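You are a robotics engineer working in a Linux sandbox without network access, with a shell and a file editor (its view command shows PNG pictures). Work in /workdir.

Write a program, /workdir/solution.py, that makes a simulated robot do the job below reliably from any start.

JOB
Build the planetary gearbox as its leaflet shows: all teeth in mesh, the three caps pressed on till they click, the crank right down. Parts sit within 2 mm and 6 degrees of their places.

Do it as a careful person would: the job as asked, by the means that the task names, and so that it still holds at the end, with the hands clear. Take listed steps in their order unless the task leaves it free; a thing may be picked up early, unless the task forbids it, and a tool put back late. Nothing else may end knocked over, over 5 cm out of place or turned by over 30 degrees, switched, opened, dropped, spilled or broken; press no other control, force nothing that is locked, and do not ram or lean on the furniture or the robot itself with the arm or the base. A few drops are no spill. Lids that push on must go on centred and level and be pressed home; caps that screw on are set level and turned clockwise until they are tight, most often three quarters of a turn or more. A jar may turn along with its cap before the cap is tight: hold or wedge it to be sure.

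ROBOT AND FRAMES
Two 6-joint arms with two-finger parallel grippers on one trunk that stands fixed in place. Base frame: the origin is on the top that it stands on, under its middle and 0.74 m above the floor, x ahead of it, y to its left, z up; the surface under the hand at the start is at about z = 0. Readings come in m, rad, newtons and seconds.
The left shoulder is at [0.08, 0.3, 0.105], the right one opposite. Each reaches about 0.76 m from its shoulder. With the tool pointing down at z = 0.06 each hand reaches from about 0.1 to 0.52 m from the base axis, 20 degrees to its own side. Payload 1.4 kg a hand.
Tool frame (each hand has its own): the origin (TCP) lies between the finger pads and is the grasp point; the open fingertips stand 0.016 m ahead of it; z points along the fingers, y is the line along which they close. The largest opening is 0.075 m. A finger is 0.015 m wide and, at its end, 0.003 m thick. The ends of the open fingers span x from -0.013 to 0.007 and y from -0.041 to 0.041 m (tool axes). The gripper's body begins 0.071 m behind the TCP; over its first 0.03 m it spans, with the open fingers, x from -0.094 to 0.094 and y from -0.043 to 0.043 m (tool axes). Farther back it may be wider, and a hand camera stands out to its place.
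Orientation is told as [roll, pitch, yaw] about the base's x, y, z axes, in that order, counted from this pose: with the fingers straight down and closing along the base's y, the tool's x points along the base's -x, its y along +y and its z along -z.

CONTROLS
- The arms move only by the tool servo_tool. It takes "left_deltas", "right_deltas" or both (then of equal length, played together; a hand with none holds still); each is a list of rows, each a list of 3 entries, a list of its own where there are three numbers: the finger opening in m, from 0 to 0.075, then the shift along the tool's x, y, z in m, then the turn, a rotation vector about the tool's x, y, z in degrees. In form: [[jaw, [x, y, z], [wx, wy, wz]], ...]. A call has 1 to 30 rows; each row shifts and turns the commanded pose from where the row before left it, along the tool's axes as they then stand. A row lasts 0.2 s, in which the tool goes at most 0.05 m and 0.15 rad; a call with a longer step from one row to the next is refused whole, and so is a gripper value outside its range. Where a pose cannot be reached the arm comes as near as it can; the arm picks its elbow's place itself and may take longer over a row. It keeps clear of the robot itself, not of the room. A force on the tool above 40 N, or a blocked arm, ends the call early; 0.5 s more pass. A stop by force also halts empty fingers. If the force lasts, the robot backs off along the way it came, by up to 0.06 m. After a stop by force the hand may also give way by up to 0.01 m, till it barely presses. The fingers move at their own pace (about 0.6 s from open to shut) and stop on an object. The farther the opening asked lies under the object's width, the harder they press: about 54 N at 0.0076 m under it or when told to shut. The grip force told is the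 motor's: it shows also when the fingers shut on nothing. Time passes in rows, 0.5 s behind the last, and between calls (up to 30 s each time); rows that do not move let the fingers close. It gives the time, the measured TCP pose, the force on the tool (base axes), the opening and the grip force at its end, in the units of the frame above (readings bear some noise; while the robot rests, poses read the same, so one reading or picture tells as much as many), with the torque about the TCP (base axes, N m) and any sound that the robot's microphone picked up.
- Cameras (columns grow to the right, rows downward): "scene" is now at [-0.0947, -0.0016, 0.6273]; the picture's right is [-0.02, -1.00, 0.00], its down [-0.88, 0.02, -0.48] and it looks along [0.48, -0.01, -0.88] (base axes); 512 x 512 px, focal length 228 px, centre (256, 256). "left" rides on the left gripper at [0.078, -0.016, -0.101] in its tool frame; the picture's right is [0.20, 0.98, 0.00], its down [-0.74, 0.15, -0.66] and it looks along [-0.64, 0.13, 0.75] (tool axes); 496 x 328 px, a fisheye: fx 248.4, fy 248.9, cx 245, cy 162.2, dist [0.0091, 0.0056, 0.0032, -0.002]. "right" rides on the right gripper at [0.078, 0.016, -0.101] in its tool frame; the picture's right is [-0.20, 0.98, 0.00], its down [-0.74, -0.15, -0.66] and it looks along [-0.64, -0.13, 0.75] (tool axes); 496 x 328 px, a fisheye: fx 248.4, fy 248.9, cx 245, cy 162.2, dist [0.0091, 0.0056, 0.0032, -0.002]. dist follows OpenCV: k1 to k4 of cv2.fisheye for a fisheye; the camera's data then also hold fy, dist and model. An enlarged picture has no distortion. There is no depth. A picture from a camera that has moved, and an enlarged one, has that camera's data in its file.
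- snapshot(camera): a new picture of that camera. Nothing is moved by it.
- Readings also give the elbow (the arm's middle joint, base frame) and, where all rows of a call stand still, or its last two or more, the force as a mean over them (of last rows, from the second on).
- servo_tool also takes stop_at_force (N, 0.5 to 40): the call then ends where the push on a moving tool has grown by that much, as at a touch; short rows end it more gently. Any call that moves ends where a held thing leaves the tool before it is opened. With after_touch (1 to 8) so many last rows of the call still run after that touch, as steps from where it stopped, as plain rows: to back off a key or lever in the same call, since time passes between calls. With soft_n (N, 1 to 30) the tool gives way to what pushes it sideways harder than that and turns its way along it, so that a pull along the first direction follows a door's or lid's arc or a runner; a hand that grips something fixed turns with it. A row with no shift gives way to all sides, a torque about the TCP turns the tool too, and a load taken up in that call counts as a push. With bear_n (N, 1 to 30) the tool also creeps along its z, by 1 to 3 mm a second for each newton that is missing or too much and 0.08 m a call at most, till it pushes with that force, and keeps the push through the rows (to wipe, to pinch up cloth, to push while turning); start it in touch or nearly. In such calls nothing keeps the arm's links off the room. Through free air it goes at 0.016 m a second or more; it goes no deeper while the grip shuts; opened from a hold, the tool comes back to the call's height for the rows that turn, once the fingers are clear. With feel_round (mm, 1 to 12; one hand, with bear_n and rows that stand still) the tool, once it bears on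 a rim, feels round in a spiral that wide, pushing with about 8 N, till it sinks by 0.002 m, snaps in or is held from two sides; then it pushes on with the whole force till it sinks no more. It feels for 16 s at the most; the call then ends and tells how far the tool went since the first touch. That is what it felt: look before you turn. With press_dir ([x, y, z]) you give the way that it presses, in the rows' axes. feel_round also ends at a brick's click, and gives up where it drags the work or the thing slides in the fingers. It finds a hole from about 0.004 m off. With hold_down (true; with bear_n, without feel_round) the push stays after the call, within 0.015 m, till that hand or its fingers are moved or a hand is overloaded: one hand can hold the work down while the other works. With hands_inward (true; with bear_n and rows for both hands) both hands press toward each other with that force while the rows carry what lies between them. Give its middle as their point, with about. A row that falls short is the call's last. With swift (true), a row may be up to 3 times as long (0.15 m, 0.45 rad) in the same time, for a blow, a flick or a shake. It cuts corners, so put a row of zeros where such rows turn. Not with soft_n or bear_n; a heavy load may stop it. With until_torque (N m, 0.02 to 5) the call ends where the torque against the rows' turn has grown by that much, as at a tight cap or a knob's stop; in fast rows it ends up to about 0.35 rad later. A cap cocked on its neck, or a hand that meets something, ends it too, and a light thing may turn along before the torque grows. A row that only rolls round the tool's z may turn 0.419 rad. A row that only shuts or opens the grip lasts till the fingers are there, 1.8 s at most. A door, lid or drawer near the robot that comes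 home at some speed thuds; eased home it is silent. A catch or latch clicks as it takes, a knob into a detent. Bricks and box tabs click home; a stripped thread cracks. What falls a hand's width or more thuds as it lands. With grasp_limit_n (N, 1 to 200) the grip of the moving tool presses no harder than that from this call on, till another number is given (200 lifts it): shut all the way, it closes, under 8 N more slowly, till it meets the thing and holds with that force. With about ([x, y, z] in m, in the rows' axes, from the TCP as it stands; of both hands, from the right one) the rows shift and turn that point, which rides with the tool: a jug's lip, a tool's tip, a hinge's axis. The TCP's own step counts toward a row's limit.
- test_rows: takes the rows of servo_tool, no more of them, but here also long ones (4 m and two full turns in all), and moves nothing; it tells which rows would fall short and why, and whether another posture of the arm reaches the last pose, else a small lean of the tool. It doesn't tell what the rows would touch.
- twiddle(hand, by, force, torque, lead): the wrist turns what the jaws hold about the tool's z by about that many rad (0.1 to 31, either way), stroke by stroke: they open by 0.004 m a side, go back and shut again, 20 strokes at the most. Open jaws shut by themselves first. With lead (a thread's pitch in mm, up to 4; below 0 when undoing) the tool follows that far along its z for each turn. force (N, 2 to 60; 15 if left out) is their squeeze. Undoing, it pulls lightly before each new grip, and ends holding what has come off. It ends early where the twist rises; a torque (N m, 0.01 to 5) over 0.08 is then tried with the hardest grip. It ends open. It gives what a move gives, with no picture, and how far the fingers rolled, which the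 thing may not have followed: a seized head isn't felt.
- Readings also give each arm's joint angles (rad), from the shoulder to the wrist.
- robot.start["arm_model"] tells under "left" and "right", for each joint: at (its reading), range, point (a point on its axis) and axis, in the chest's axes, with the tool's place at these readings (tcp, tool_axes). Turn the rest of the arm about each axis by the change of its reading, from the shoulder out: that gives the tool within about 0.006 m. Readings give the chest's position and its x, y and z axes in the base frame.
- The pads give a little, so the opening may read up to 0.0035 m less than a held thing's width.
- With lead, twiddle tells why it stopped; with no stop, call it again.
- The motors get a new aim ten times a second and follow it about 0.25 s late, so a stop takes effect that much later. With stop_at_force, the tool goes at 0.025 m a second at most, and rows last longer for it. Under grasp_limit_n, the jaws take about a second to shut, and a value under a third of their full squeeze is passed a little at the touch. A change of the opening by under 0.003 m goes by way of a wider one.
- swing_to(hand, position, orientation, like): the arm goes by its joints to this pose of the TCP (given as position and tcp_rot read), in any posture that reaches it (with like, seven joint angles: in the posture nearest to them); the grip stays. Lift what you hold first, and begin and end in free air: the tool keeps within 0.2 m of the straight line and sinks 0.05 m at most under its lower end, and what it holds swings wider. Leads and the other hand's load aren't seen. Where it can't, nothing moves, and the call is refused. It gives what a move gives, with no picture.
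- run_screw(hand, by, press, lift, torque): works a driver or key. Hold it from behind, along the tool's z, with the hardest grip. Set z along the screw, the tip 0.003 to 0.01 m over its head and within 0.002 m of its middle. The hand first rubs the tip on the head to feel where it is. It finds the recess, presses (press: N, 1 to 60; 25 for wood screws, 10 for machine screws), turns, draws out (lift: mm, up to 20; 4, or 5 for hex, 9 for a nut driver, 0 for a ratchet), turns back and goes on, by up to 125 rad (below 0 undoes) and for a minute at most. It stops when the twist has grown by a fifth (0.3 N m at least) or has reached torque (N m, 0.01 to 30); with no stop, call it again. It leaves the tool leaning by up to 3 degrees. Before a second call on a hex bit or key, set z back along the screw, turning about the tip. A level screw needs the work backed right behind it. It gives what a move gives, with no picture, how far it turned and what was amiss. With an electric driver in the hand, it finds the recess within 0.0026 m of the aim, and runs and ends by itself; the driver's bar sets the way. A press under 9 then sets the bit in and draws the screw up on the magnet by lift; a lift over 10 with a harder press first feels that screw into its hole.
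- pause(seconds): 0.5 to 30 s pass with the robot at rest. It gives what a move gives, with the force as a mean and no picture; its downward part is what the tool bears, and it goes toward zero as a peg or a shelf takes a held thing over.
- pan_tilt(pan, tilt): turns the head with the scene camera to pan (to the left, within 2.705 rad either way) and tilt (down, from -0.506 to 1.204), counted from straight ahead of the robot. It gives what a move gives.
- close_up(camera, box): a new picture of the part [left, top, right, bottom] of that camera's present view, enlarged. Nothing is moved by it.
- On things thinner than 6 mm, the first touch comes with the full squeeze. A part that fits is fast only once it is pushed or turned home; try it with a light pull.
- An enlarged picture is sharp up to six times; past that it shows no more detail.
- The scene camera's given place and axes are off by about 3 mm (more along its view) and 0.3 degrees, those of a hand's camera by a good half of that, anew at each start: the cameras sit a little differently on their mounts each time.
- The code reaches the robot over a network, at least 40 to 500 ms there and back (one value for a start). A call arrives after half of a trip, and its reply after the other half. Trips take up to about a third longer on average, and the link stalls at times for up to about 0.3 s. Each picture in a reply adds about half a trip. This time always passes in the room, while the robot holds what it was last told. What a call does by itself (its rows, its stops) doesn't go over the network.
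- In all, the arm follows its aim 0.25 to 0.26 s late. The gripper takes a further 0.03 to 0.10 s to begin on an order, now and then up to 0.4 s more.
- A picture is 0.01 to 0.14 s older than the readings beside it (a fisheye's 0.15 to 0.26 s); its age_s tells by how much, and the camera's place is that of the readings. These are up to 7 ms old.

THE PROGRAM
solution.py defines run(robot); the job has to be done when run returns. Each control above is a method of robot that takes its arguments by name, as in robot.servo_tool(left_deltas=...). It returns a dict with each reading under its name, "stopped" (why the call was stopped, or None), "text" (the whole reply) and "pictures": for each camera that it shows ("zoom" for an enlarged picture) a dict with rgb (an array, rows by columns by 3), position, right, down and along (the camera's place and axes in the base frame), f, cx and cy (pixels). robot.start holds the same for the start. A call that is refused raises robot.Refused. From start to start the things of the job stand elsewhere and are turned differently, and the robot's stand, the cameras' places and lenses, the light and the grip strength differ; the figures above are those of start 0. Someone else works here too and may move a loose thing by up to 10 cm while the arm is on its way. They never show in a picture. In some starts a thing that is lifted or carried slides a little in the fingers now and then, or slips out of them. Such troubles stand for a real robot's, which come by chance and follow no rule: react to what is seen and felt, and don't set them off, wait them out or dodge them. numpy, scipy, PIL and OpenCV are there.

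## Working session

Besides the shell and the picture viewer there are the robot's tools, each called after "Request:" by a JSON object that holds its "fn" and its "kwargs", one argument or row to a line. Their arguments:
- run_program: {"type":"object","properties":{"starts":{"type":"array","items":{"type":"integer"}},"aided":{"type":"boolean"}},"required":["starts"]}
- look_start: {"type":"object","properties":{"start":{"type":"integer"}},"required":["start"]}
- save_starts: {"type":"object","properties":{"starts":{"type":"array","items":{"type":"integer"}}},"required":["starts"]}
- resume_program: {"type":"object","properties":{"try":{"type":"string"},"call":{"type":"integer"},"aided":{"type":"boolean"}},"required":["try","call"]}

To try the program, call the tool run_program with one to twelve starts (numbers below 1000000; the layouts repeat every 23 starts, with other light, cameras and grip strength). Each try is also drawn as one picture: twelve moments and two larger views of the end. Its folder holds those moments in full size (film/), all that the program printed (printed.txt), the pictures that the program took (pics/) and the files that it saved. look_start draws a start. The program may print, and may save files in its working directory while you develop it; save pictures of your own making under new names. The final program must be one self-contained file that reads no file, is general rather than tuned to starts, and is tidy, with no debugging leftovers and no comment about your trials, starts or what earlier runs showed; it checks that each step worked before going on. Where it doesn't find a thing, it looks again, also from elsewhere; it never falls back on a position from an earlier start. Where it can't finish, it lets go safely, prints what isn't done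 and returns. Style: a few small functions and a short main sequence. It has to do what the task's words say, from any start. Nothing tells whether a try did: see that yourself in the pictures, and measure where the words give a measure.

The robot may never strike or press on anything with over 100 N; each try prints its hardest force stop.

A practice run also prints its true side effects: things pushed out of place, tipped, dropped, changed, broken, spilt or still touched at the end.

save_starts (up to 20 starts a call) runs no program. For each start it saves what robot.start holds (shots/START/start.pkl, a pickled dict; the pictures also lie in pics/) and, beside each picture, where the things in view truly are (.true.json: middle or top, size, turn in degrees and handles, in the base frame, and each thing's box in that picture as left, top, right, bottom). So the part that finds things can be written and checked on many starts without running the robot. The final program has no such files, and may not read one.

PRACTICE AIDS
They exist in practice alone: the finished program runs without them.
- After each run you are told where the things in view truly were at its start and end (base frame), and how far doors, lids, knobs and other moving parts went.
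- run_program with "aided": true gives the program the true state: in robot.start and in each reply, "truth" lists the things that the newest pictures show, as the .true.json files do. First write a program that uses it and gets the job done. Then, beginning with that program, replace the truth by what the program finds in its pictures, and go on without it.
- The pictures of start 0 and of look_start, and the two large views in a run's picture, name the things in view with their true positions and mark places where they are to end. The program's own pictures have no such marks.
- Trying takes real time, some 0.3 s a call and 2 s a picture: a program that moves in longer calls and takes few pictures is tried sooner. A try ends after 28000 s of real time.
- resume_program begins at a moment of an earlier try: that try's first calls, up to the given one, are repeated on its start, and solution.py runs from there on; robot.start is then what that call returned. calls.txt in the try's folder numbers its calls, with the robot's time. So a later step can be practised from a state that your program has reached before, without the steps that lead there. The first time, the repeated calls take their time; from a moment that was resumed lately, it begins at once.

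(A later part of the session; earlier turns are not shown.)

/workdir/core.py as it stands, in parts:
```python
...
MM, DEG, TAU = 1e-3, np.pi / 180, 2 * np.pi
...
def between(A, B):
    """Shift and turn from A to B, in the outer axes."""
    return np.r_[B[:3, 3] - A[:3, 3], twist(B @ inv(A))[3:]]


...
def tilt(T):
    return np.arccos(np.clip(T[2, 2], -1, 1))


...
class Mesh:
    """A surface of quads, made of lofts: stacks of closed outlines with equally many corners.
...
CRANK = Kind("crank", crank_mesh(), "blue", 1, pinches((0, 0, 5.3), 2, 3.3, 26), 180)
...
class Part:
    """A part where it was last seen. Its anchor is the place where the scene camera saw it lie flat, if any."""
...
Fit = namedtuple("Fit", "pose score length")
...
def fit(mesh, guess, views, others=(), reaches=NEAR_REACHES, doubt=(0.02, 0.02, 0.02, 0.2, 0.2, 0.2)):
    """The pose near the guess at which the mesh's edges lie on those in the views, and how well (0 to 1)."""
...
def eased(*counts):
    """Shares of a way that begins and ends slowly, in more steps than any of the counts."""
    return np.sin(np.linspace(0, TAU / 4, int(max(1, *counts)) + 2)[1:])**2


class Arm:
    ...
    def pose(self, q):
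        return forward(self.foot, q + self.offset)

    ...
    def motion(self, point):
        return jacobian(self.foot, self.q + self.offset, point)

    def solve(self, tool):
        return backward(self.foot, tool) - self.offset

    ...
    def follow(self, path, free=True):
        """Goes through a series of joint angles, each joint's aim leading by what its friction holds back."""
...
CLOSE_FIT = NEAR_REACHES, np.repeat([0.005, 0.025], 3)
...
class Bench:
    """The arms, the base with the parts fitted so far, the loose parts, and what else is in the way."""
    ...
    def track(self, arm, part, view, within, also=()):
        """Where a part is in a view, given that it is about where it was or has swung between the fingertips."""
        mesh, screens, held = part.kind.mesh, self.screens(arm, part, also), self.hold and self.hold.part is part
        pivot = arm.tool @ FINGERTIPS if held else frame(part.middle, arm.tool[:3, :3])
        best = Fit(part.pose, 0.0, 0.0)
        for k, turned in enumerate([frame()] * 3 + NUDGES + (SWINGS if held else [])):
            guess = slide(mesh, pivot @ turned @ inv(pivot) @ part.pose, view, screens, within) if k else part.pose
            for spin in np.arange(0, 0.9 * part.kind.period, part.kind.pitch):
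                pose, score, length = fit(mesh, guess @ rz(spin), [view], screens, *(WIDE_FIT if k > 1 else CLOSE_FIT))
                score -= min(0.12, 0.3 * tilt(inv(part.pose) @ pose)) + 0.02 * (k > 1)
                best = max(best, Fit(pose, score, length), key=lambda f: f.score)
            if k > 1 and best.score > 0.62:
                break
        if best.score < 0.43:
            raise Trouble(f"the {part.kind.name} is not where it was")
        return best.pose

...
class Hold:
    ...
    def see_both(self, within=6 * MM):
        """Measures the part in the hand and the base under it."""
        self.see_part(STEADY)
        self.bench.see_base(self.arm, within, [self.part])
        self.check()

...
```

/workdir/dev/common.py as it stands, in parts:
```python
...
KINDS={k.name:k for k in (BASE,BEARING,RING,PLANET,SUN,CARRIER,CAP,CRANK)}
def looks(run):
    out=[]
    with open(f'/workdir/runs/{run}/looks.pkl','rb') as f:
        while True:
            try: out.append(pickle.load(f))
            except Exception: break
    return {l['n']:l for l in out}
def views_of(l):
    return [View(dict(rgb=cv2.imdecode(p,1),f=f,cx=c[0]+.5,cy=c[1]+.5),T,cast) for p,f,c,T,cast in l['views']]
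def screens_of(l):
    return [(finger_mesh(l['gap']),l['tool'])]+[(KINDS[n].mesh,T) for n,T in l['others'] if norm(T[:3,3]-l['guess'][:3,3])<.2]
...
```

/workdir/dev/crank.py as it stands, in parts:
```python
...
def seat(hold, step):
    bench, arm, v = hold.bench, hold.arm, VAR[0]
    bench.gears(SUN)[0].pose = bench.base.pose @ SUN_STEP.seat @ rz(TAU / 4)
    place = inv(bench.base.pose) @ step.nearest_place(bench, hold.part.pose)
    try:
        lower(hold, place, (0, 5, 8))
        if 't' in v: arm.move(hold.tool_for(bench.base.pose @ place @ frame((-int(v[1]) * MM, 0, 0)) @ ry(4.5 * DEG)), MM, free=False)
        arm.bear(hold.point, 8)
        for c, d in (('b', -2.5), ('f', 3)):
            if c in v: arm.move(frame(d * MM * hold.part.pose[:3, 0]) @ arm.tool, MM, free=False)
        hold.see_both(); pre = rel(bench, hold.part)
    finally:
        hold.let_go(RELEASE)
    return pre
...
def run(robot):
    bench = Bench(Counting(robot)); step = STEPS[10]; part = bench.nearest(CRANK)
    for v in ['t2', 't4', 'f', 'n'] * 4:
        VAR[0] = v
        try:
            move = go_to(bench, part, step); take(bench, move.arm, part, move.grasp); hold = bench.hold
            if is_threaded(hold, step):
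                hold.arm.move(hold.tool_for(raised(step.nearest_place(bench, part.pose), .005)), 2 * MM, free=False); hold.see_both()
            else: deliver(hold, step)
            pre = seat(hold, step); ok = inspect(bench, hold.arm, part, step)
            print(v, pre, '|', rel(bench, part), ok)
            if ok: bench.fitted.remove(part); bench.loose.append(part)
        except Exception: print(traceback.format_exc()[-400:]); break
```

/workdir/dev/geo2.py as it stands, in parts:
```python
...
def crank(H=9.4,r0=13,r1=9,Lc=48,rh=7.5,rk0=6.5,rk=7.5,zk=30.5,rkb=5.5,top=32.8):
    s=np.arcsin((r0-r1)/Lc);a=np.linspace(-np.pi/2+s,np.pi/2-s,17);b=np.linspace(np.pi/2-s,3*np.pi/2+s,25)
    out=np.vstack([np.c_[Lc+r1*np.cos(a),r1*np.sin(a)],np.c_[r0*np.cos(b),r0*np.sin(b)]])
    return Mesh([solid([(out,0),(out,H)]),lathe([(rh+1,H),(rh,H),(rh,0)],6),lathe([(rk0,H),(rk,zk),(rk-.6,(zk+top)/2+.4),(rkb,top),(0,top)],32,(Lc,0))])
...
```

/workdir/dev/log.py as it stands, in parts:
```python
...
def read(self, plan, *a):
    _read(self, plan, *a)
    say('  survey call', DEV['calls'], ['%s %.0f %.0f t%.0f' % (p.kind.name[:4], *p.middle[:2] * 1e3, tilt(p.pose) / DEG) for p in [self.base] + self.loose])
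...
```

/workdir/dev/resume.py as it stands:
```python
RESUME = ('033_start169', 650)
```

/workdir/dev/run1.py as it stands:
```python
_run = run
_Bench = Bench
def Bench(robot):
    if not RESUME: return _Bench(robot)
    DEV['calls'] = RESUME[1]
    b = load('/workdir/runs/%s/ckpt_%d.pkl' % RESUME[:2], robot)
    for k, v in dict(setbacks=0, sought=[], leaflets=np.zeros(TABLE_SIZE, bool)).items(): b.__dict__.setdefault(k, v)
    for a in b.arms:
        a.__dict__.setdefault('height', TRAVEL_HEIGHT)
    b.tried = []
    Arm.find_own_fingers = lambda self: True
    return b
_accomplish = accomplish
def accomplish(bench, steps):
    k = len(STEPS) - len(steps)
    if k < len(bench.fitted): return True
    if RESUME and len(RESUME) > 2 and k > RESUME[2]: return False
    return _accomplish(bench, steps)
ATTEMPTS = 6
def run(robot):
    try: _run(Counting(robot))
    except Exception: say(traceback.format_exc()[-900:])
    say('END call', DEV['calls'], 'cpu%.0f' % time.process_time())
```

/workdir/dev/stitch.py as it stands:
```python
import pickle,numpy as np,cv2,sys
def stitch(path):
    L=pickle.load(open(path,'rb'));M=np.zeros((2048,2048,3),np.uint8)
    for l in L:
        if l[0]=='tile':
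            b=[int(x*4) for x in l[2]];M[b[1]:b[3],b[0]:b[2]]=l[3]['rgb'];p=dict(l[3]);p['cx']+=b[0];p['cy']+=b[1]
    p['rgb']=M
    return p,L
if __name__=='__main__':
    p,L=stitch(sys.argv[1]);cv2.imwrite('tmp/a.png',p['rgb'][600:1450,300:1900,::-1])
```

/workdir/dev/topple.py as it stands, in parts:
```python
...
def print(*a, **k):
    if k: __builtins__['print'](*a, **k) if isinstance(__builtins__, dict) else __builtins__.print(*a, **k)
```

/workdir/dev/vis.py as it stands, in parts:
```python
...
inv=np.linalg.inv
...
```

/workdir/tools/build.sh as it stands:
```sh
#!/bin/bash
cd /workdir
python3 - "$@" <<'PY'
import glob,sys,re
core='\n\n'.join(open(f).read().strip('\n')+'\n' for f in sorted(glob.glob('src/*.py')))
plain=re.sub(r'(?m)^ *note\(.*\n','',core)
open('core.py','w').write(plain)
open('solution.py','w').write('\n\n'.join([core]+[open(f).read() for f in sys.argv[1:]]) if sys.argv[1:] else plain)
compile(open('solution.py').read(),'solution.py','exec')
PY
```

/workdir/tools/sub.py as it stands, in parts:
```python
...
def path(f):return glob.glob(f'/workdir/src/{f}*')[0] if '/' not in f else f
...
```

View /workdir/tmp/a.png

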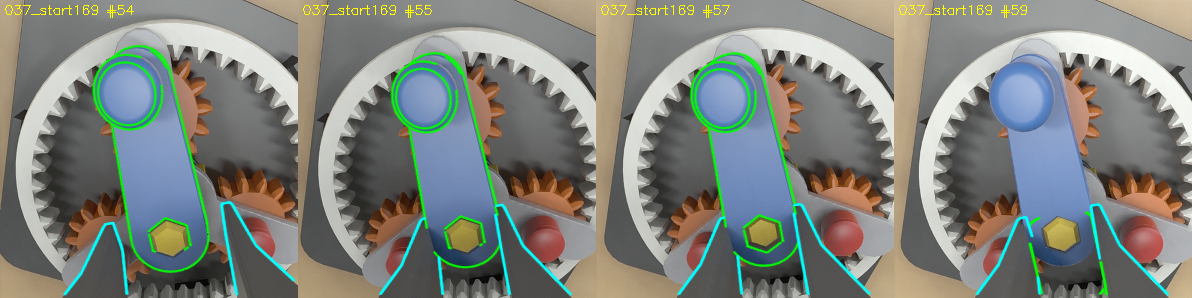

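```bash
cd /workdir && export OMP_NUM_THREADS=1 OPENBLAS_NUM_THREADS=1; python3 - <<'E'
import sys,re; sys.path.insert(0,'tools'); from sub import *
sub('60','best = max(best, Fit(pose, score, length), key=lambda f: f.score)','best = max(best, Fit(pose, score, length), key=lambda f: (f.score - 0.35) * f.length**0.4)')
E
tools/build.sh; cd dev; cat > t53.py <<'E'
from common import *
import core,types
from multiprocessing import Pool
cv2.setNumThreads(1)
PLAIN=Mesh(CRANK.mesh.lofts,creases=False)
def job(d):
    run=d.split('/')[-1];out=[];cr=[]
    for n,l in looks(run).items():
        if l['kind'] in KINDS and l['kind']!='base' and l['pose'] is not None:
            k=KINDS[l['kind']];sw=tilt(inv(l['guess'])@l['pose'])/DEG
            if k is CRANK and run>'030':
                V=views_of(l);S=screens_of(l);a,b=(fit(m,l['pose'],V,S,*CLOSE_FIT) for m in(CRANK.mesh,PLAIN));cr.append((a.score,b.score,norm(between(a.pose,b.pose)[:3])*1e3))
            if sw>10 or l['score']<.6:
                part=Part(k,l['guess']);held=l['gap']<.045;S=screens_of(l)
                b=types.SimpleNamespace(screens=lambda *a:S,hold=held and types.SimpleNamespace(part=part))
                try:T=Bench.track(b,types.SimpleNamespace(tool=l['tool']),part,views_of(l)[0],l['within']);e=tilt(inv(T)@l['pose'])/DEG
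                except Trouble:e=999
                out.append((run,n,k.name,round(sw),round(e)))
    return out,cr
R=Pool(2).map(job,sorted(glob.glob('/workdir/runs/02[4-7]_*')+glob.glob('/workdir/runs/03[0-37]_*')))
O=sum((r[0] for r in R),[]);print(len(O),'swung',sum(o[3]>10 for o in O),'changed',[o for o in O if o[4]>4])
C=np.array(sum((r[1] for r in R),[]));print(np.percentile(C,[0,2,10,50,90,100],axis=0).T)
E
python3 t53.py
```

```text
129 swung 4 changed [('025_start55', 33, 'bearing', 11, 10), ('031_start0', 55, 'cap', 1, 6), ('037_start169', 59, 'crank', 89, 89)]
[[0.46 0.54 0.6  0.71 0.78 0.92]
 [0.5  0.58 0.7  0.8  0.87 0.94]
 [0.   0.02 0.04 0.3  1.03 2.71]]
```

```bash
cd /workdir && python3 - <<'E'
s=open('dev/crank.py').read()
s=s.replace("['t2', 't4', 'f', 'n'] * 4","['t0w', 't2', 't0w', 't2w'] * 3")
s=s.replace("        hold.see_both(); pre","""        if 'w' in v:
            change = np.r_[0, 0, 0, solve(arm.motion(hold.point)[:2, 3:5], -3.5 * MM * hold.part.pose[:2, 0]), 0]
            arm.follow([arm.q + t * change for t in eased(3)], free=False)
        hold.see_both(); pre""")
open('dev/crank.py','w').write(s)
E
tools/build.sh dev/log.py dev/resume.py dev/run1.py dev/crank.py
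```

```text
(no output)
```

Request:
{"fn": "resume_program", "kwargs": {
  "try": "033_start169",
  "call": 650,
  "aided": true
}}

```text
start 169: the program ran to its end; ended at 1301 s after 478 calls; force stops 0; side effects: none; picture: runs/038_start169/film.png
truly, at the start (base frame, m): gearbox base middle [0.293, -0.231, 0.023], turned 0.0 degrees; red-sealed bearing middle [0.155, -0.449, 0.022], turned -94.0 degrees; ring gear middle [0.398, -0.06, 0.007], turned 28.0 degrees; planet gear middle [0.147, -0.167, 0.007], turned 97.0 degrees; planet gear middle [0.232, -0.098, 0.007], turned 106.0 degrees; planet gear middle [0.147, -0.036, 0.007], turned 63.0 degrees; sun gear middle [0.346, -0.356, 0.027], turned 153.0 degrees; three-armed carrier middle [0.286, -0.489, 0.022], turned -86.0 degrees; crank middle [0.445, -0.37, 0.017], turned -174.0 degrees; post cap middle [0.476, -0.314, 0.007], turned -28.0 degrees; post cap middle [0.451, -0.228, 0.007], turned -69.0 degrees; post cap middle [0.413, -0.295, 0.007], turned 41.0 degrees; slatted cowl middle [0.36, 0.285, 0.01], turned -90.0 degrees; cooling fan middle [0.345, 0.385, 0.005], turned -90.0 degrees; printhead leaflet middle [0.559, 0.31, 0.133], turned -90.0 degrees; thumb nut middle [0.33, 0.185, 0.015], turned -90.0 degrees
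truly, at the end (base frame, m): gearbox base middle [0.288, -0.226, 0.023], turned -1.0 degrees; ring gear middle [0.288, -0.226, 0.024], turned 30.0 degrees; planet gear middle [0.259, -0.242, 0.024], turned 90.0 degrees; planet gear middle [0.288, -0.192, 0.024], turned 114.0 degrees; planet gear middle [0.317, -0.243, 0.024], turned -7.0 degrees; sun gear middle [0.288, -0.226, 0.037], turned -91.0 degrees; three-armed carrier middle [0.299, -0.232, 0.034], turned -121.0 degrees; crank middle [0.267, -0.237, 0.067], turned -151.0 degrees; post cap middle [0.317, -0.243, 0.043], turned 134.0 degrees; post cap middle [0.288, -0.192, 0.043], turned 127.0 degrees; new hotend middle [0.232, 0.508, 0.024], turned -90.0 degrees; hotend rest middle [0.225, 0.48, 0.012], turned -90.0 degrees; burnt hotend middle [0.232, 0.452, 0.024], turned -90.0 degrees; hotend clamp middle [0.34, 0.47, 0.007], turned -90.0 degrees; cooling fan middle [0.345, 0.385, 0.005], turned -90.0 degrees; gearbox parts board middle [0.231, -0.487, 0.012], turned -94.0 degrees
t0w   0.5 -0.1  1.4 t 3.7 |   0.6 -0.2  1.3 t 3.1 True
t2   1.5 -0.4  1.0 t 4.1 |   1.2 -0.3  0.9 t 3.0 True
t0w   1.7 -0.7  1.1 t 4.0 |   1.7 -0.5  1.0 t 2.4 False
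t2w  -1.0  0.1  1.4 t 4.1 |   0.2 -0.5  1.6 t 3.4 True
t0w  -0.4 -0.8  2.4 t 4.8 |  -0.1 -0.3  1.5 t 3.5 True
t2  -0.2  0.2 -0.6 t 4.7 |   0.0  0.0 -0.3 t 4.5 True
t0w  -0.7 -0.5  1.6 t 4.5 |  -0.3 -0.2  1.4 t 3.5 True
t2w   0.6 -0.8  1.0 t 3.8 |   0.4 -0.7  0.8 t 3.0 True
t0w  -0.9 -0.7  1.7 t 4.4 |   0.3 -0.2  1.5 t 3.5 True
t2   2.1 -0.3  1.0 t 3.6 |   0.9 -0.0 -0.3 t 5.7 False
t0w  -1.0 -0.3  1.6 t 4.5 |   0.1 -0.1  1.5 t 3.5 True
t2w   0.7 -0.2  0.9 t 3.5 |   0.7 -0.1  1.0 t 4.1 True
```

```bash
cd /workdir && cat src/85_place.py && cat dev/crank.py && cat dev/resume.py
```

```text
# ---------------------------------------------------------------- putting it in its place

ENTERED = 1.3 * MM


def put_down(hold, step):
    """Lowers the held part till the table holds it back, to be taken anew."""
    arm, goal = hold.arm, detour_move(hold.bench, hold.part, hold.ways(), step).goal
    hold.bench.approach(arm, hold.tool_for(goal))
    with suppress(Trouble):
        hold.see_part()
    for height in np.array([52, 41, 30, 19, 8, -3]) * MM:
        tool = hold.tool_for(raised(goal, height))
        arm.move(tool, 0.015 if height > 0.05 else 3 * MM, free=False)
        if arm.tool[2, 3] > tool[2, 3] + 7 * MM and height < 0.05:
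            break
    hold.check()
    hold.let_go(SPREAD)


def bring(hold, step, goal):
    """Carries the held part over the base, the crank at first beside the hexagon that it would hide; gives the
    part's place on the base, in step with the teeth as they now stand."""
    bench, arm = hold.bench, hold.arm
    place = inv(bench.base.pose) @ goal
    tool = hold.tool_for(goal) @ frame((0, 0.028 * arm.sign * (step.kind is CRANK), 0))
    bench.approach(arm, tool)
    if arm.height > 0.13:
        hold.see_part(STEADY)
        arm.move(arm.lookout(tool, max(TRAVEL_HEIGHT, 0.07 + tool[2, 3] - goal[2, 3])))
    hold.see_both(0.05)
    if step.meets:
        bench.see_fitted(arm, step.meets, [hold.part])
    place = inv(bench.base.pose) @ step.nearest_place(bench, bench.base.pose @ place)
    arm.move(hold.tool_for(raised(bench.base.pose @ place, step.entry + 0.01)))
    hold.see_both()
    return place


def take_aim(hold, gate, tolerance):
    """Hovers just above a gate, so that a dip of the shoulder leads into it."""
    bench, arm, kind = hold.bench, hold.arm, hold.part.kind
    for k in range(7):
        miss = hold.miss(gate)
        note("aim", miss, arm)
        if miss[2] < -ENTERED:
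            return
        slant = norm(miss[3:5])
        if 0.6 * MM + slant * kind.radius < miss[2] < 7 * MM and norm(miss[:2]) < 3.5 * MM and slant < 1.5 * DEG:
            J, spin = arm.motion(hold.point), -miss[5] * (kind.repeats and abs(miss[5]) > 0.7 * DEG)
            way = (bench.base.pose @ gate)[:3, 3] - hold.point - spin * J[:3, 5]
            wrist = solve(J[:3, [1, 3, 4]], way)[1:]
            if norm(J[:2, 3:5] @ wrist) < tolerance * (1 + k / 6) and not spin:
                return
            arm.trim_wrist(np.r_[wrist, spin], np.r_[0.65 * tolerance / norm(J[:2, 3:5], axis=0), 5e-3])
        else:
            arm.settle(hold.tool_for(bench.base.pose @ raised(gate, 4 * MM)), 1.8 * MM)
        hold.see_both()


def thread(hold, gate, tolerance):
    """Dips the held part through a gate; where it meets the rim it is rocked, then lifted and aimed a little aside."""
    def entered():
        hold.see_both()
        note("dip", hold.miss(gate), hold.arm)
        return hold.miss(gate)[2] < -ENTERED

    for k in range(7):
        take_aim(hold, gate @ frame(apply(rz(2.4 * k), (0.3 * MM * np.sqrt(max(0, k - 1)), 0, 0))), tolerance)
        hold.arm.dip(hold.point, hold.miss(gate)[2] + 4 * MM)
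        if entered():
            return
        hold.arm.bear(hold.point, 5, 0.02)
        if entered():
            return
        hold.arm.dip(hold.point, -4 * MM)
        hold.see_both()
    raise Trouble(f"the {hold.part.kind.name} does not go in")


def lower(hold, place, forces):
    """Slides the held part down to a place, rocking it where it sticks."""
    for force in forces:
        miss = hold.miss(place)
        if miss[2] < MM and norm(miss[:2]) < 1.3 * MM:
            break
        if force and miss[2] > MM:
            hold.arm.bear(hold.point, force, 0.018)
        hold.arm.move(hold.tool_for(hold.bench.base.pose @ raised(place, -1.5 * MM)), 2 * MM, free=False)
        hold.see_both()
        note("lower", hold.miss(place), hold.arm)


def seat(hold, step):
    """Lowers a part that has entered, presses it ever harder till it clicks if it needs that, and lets go.
    The crank takes the sun along: it is turned over a cap and drawn back, against the lean that its knob gives it."""
    bench, arm = hold.bench, hold.arm
    if step.kind is CRANK:
        bench.gears(SUN)[0].pose = bench.base.pose @ SUN_STEP.seat @ rz(TAU / 4)
    place = inv(bench.base.pose) @ step.nearest_place(bench, hold.part.pose)
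    try:
        lower(hold, raised(place, step.let_go), (0,) if step.kind is CAP else (0, 5, 8))
        for force in step.presses:
            if not arm.clicked:
                arm.bear(hold.point, force)
        if step.kind is CRANK:
            arm.move(frame(-3.5 * MM * hold.part.pose[:3, 0]) @ arm.tool, MM, free=False)
    finally:
        hold.let_go(RELEASE)
    hold.part.pose = raised(hold.part.pose, -step.let_go)


def inspect(bench, arm, part, step):
    """Whether a part that was let go sits in its place; if so, it counts as fitted from now on."""
    on_base, top = inv(bench.base.pose) @ part.pose, max(p.points[:, 2].max() for p in [part, *bench.assembly()])
    arm.move(raised(arm.tool, max(0, top + 0.022 - arm.tool[2, 3])))
    arm.set_jaw(OPEN)
    bench.see_base(arm, 6 * MM, [part])
    part.pose = bench.base.pose @ on_base
    part.pose = bench.track(arm, part, arm.look(part.points, 14 * MM), 8 * MM)
    miss = step.miss(bench, part)
    note("sits", miss, arm)
    height, slant = 2.5 if arm.clicked else 1.6, 5.5 if part.kind in (SUN, CRANK) else 3.5
    if norm(miss[:2]) < 1.8 * MM and miss[2] < height * MM and norm(miss[3:5]) < slant * DEG:
        bench.loose.remove(part)
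        bench.fitted.append(part)
    return part in bench.fitted


def is_threaded(hold, step):
    """Whether a part that has to be pressed home is on its post already, so that it must not be pulled at."""
    hold.check()
    if not step.presses or norm(step.miss(hold.bench, hold.part)[:2]) > 0.015:
        return False
    hold.see_both(0.015)
    miss = step.miss(hold.bench, hold.part)
    return norm(miss[:2]) < 2.5 * MM and miss[2] < step.entry - ENTERED


def deliver(hold, step):
    """Threads the held part into its place; where that cannot be done from this grip, it is put down instead."""
    hold.lift()
    if hold.tries:
        hold.tries -= 1
        hold.see_part()
        move = direct_move(hold.bench, hold.ways(), step, hold.bench.obstacles(), np.inf)
        if move:
            place = bring(hold, step, move.goal)
            for height, tolerance in step.gates:
                thread(hold, raised(place, height), tolerance)
            return True
    put_down(hold, step)
    return False
VAR = ['']
def seat(hold, step):
    bench, arm, v = hold.bench, hold.arm, VAR[0]
    bench.gears(SUN)[0].pose = bench.base.pose @ SUN_STEP.seat @ rz(TAU / 4)
    place = inv(bench.base.pose) @ step.nearest_place(bench, hold.part.pose)
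    try:
        lower(hold, place, (0, 5, 8))
        if 't' in v: arm.move(hold.tool_for(bench.base.pose @ place @ frame((-int(v[1]) * MM, 0, 0)) @ ry(4.5 * DEG)), MM, free=False)
        arm.bear(hold.point, 8)
        for c, d in (('b', -2.5), ('f', 3)):
            if c in v: arm.move(frame(d * MM * hold.part.pose[:3, 0]) @ arm.tool, MM, free=False)
        if 'w' in v:
            change = np.r_[0, 0, 0, solve(arm.motion(hold.point)[:2, 3:5], -3.5 * MM * hold.part.pose[:2, 0]), 0]
            arm.follow([arm.q + t * change for t in eased(3)], free=False)
        hold.see_both(); pre = rel(bench, hold.part)
    finally:
        hold.let_go(RELEASE)
    return pre
def rel(bench, part):
    T = inv(bench.base.pose) @ part.pose; m = twist(inv(frame((0, 0, .0515)) @ rz(yaw(T))) @ T)
    return '%5.1f %4.1f %4.1f t%4.1f' % (*m[:3] * 1e3, m[4] / DEG)
def run(robot):
    bench = Bench(Counting(robot)); step = STEPS[10]; part = bench.nearest(CRANK)
    for v in ['t0w', 't2', 't0w', 't2w'] * 3:
        VAR[0] = v
        try:
            move = go_to(bench, part, step); take(bench, move.arm, part, move.grasp); hold = bench.hold
            if is_threaded(hold, step):
                hold.arm.move(hold.tool_for(raised(step.nearest_place(bench, part.pose), .005)), 2 * MM, free=False); hold.see_both()
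            else: deliver(hold, step)
            pre = seat(hold, step); ok = inspect(bench, hold.arm, part, step)
            print(v, pre, '|', rel(bench, part), ok)
            if ok: bench.fitted.remove(part); bench.loose.append(part)
        except Exception: print(traceback.format_exc()[-400:]); break
RESUME = ('033_start169', 650)
```

```bash
cd /workdir && cat src/90_main.py src/65_steps.py && cat tools/build.sh && wc -l src/*
```

```text
# ---------------------------------------------------------------- the job

ATTEMPTS = 12


def attempt(bench, step):
    """One go at a step; true if its part now sits in its place. One that is about there gets a second look first."""
    if not bench.hold:
        part = bench.nearest(step.kind)
        move = go_to(bench, part, step)
        if norm(step.miss(bench, part)[:2]) < 0.03:
            bench.see_base(move.arm, 0.05, [part])
            if inspect(bench, move.arm, part, step):
                return True
        take(bench, move.arm, part, move.grasp)
    hold = bench.hold
    if not (is_threaded(hold, step) or deliver(hold, step)):
        return False
    seat(hold, step)
    return inspect(bench, hold.arm, hold.part, step)


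def accomplish(bench, steps):
    """Works at the first of the steps till its part sits. After any trouble the loose parts are sought anew."""
    bench.setbacks, bench.tried, bench.sought, troubled = 0, [], [], False
    for _ in range(ATTEMPTS):
        try:
            if troubled or not bench.nearest(steps[0].kind):
                bench.survey([step.kind for step in steps])
            troubled = False
            if attempt(bench, steps[0]):
                return True
        except (Trouble, bench.robot.Refused) as trouble:
            print(f"Fitting the {steps[0].kind.name}: {trouble}.")
            bench.setbacks, troubled = bench.setbacks + 1, True
    return False


def withdraw(bench, steps):
    """Puts down what is still held and takes the hands clear."""
    if bench.hold and not bench.hold.is_lost():
        with suppress(Trouble, bench.robot.Refused):
            put_down(bench.hold, steps[0])
    for arm in bench.arms:
        with suppress(Trouble, bench.robot.Refused):
            bench.park(arm)


def run(robot):
    bench, steps = Bench(robot), list(STEPS)
    for arm in bench.arms:
        arm.find_own_fingers()
    while steps and accomplish(bench, steps):
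        steps.pop(0)
    withdraw(bench, steps)
    print("Not fitted: " + ", ".join(step.kind.name for step in steps) if steps else "The gearbox is built.")
# ---------------------------------------------------------------- the leaflet's steps

POSTS = [frame(apply(rz(TAU / 4 + k * TAU / 3), (33.75 * MM, 0, 0))) for k in range(3)]


def bearing_of(pose):
    return np.arctan2(pose[1, 3], pose[0, 3])


class Step:
    """One part to fit, at a height on the base (mm). Its gates are the heights above that at which it enters
    something, each with how well it has to be aimed; it is let go at a height, or pressed with some forces (N)."""

    def __init__(self, kind, height, gates, let_go=0.0, post=frame(), presses=()):
        self.kind, self.seat, self.let_go, self.presses = kind, raised(post, height * MM), let_go * MM, presses
        self.gates, self.entry = np.array(gates) * MM, gates[0][0] * MM
        self.meets = {PLANET: RING, SUN: PLANET, CRANK: SUN}.get(kind)

    def places(self, bench):
        """All poses in which the part sits right: its teeth in the gaps of those already fitted, and the sun's
        hexagon and the crank pointing at a post, so that a cap keeps the crank from drooping."""
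        def fitted(kind):
            return [inv(bench.base.pose) @ part.pose for part in bench.gears(kind)]

        seat, count = self.seat, self.kind.repeats or 24
        if self.kind is PLANET:
            ring = fitted(RING)[0]
            outward = bearing_of(seat - ring)
            seat = seat @ rz(outward + (42 * (yaw(ring) - outward) + np.pi) / 15)
        elif self.kind is SUN:
            phases = [27 * bearing_of(planet) - 15 * yaw(planet) for planet in fitted(PLANET)]
            seat, count = seat @ rz(TAU / 4 + np.angle(np.exp(1j * np.array(phases)).sum()) / 12), 6
        elif self.kind is CRANK:
            sun = fitted(SUN)[0]
            top, past_post = apply(sun, 0.05 * UP) * (1, 1, 0), wrap(yaw(sun) - TAU / 4, TAU / 6)
            seat, count = frame(top) @ seat @ rz(TAU / 4 + past_post), 3
        return [bench.base.pose @ seat @ rz(k * TAU / count) for k in range(count)]

    def nearest_place(self, bench, pose):
        return min(self.places(bench), key=lambda place: abs(yaw(inv(place) @ pose)))

    def miss(self, bench, part):
        return twist(inv(self.nearest_place(bench, part.pose)) @ part.pose)


SUN_STEP = Step(SUN, 9.4, [(14.2, 0.5)])
STEPS = [Step(BEARING, 8.7, [(3, 0.35)]),
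         Step(RING, 16.2, [(5.9, 0.7)]),
         *[Step(PLANET, 16.4, [(28.6, 1.6), (14.2, 0.6)], 7.1, post) for post in POSTS],
         SUN_STEP,
         Step(CARRIER, 31.4, [(32, 2), (20, 0.6)], 0.5),
         *[Step(CAP, 36.6, [(8.6, 0.5)], 0, post, (17, 22, 28, 34)) for post in POSTS],
         Step(CRANK, 51.5, [(12, 0.6)], presses=(8,))]
#!/bin/bash
cd /workdir
python3 - "$@" <<'PY'
import glob,sys,re
core='\n\n'.join(open(f).read().strip('\n')+'\n' for f in sorted(glob.glob('src/*.py')))
plain=re.sub(r'(?m)^ *note\(.*\n','',core)
open('core.py','w').write(plain)
open('solution.py','w').write('\n\n'.join([core]+[open(f).read() for f in sys.argv[1:]]) if sys.argv[1:] else plain)
compile(open('solution.py').read(),'solution.py','exec')
PY
   86 src/10_geometry.py
  156 src/20_meshes.py
   58 src/25_kinds.py
  104 src/30_vision.py
  102 src/35_find.py
   36 src/50_kinematics.py
  252 src/55_arm.py
  199 src/60_bench.py
   53 src/65_steps.py
  148 src/70_plan.py
  122 src/80_take.py
  153 src/85_place.py
   56 src/90_main.py
 1525 total
```

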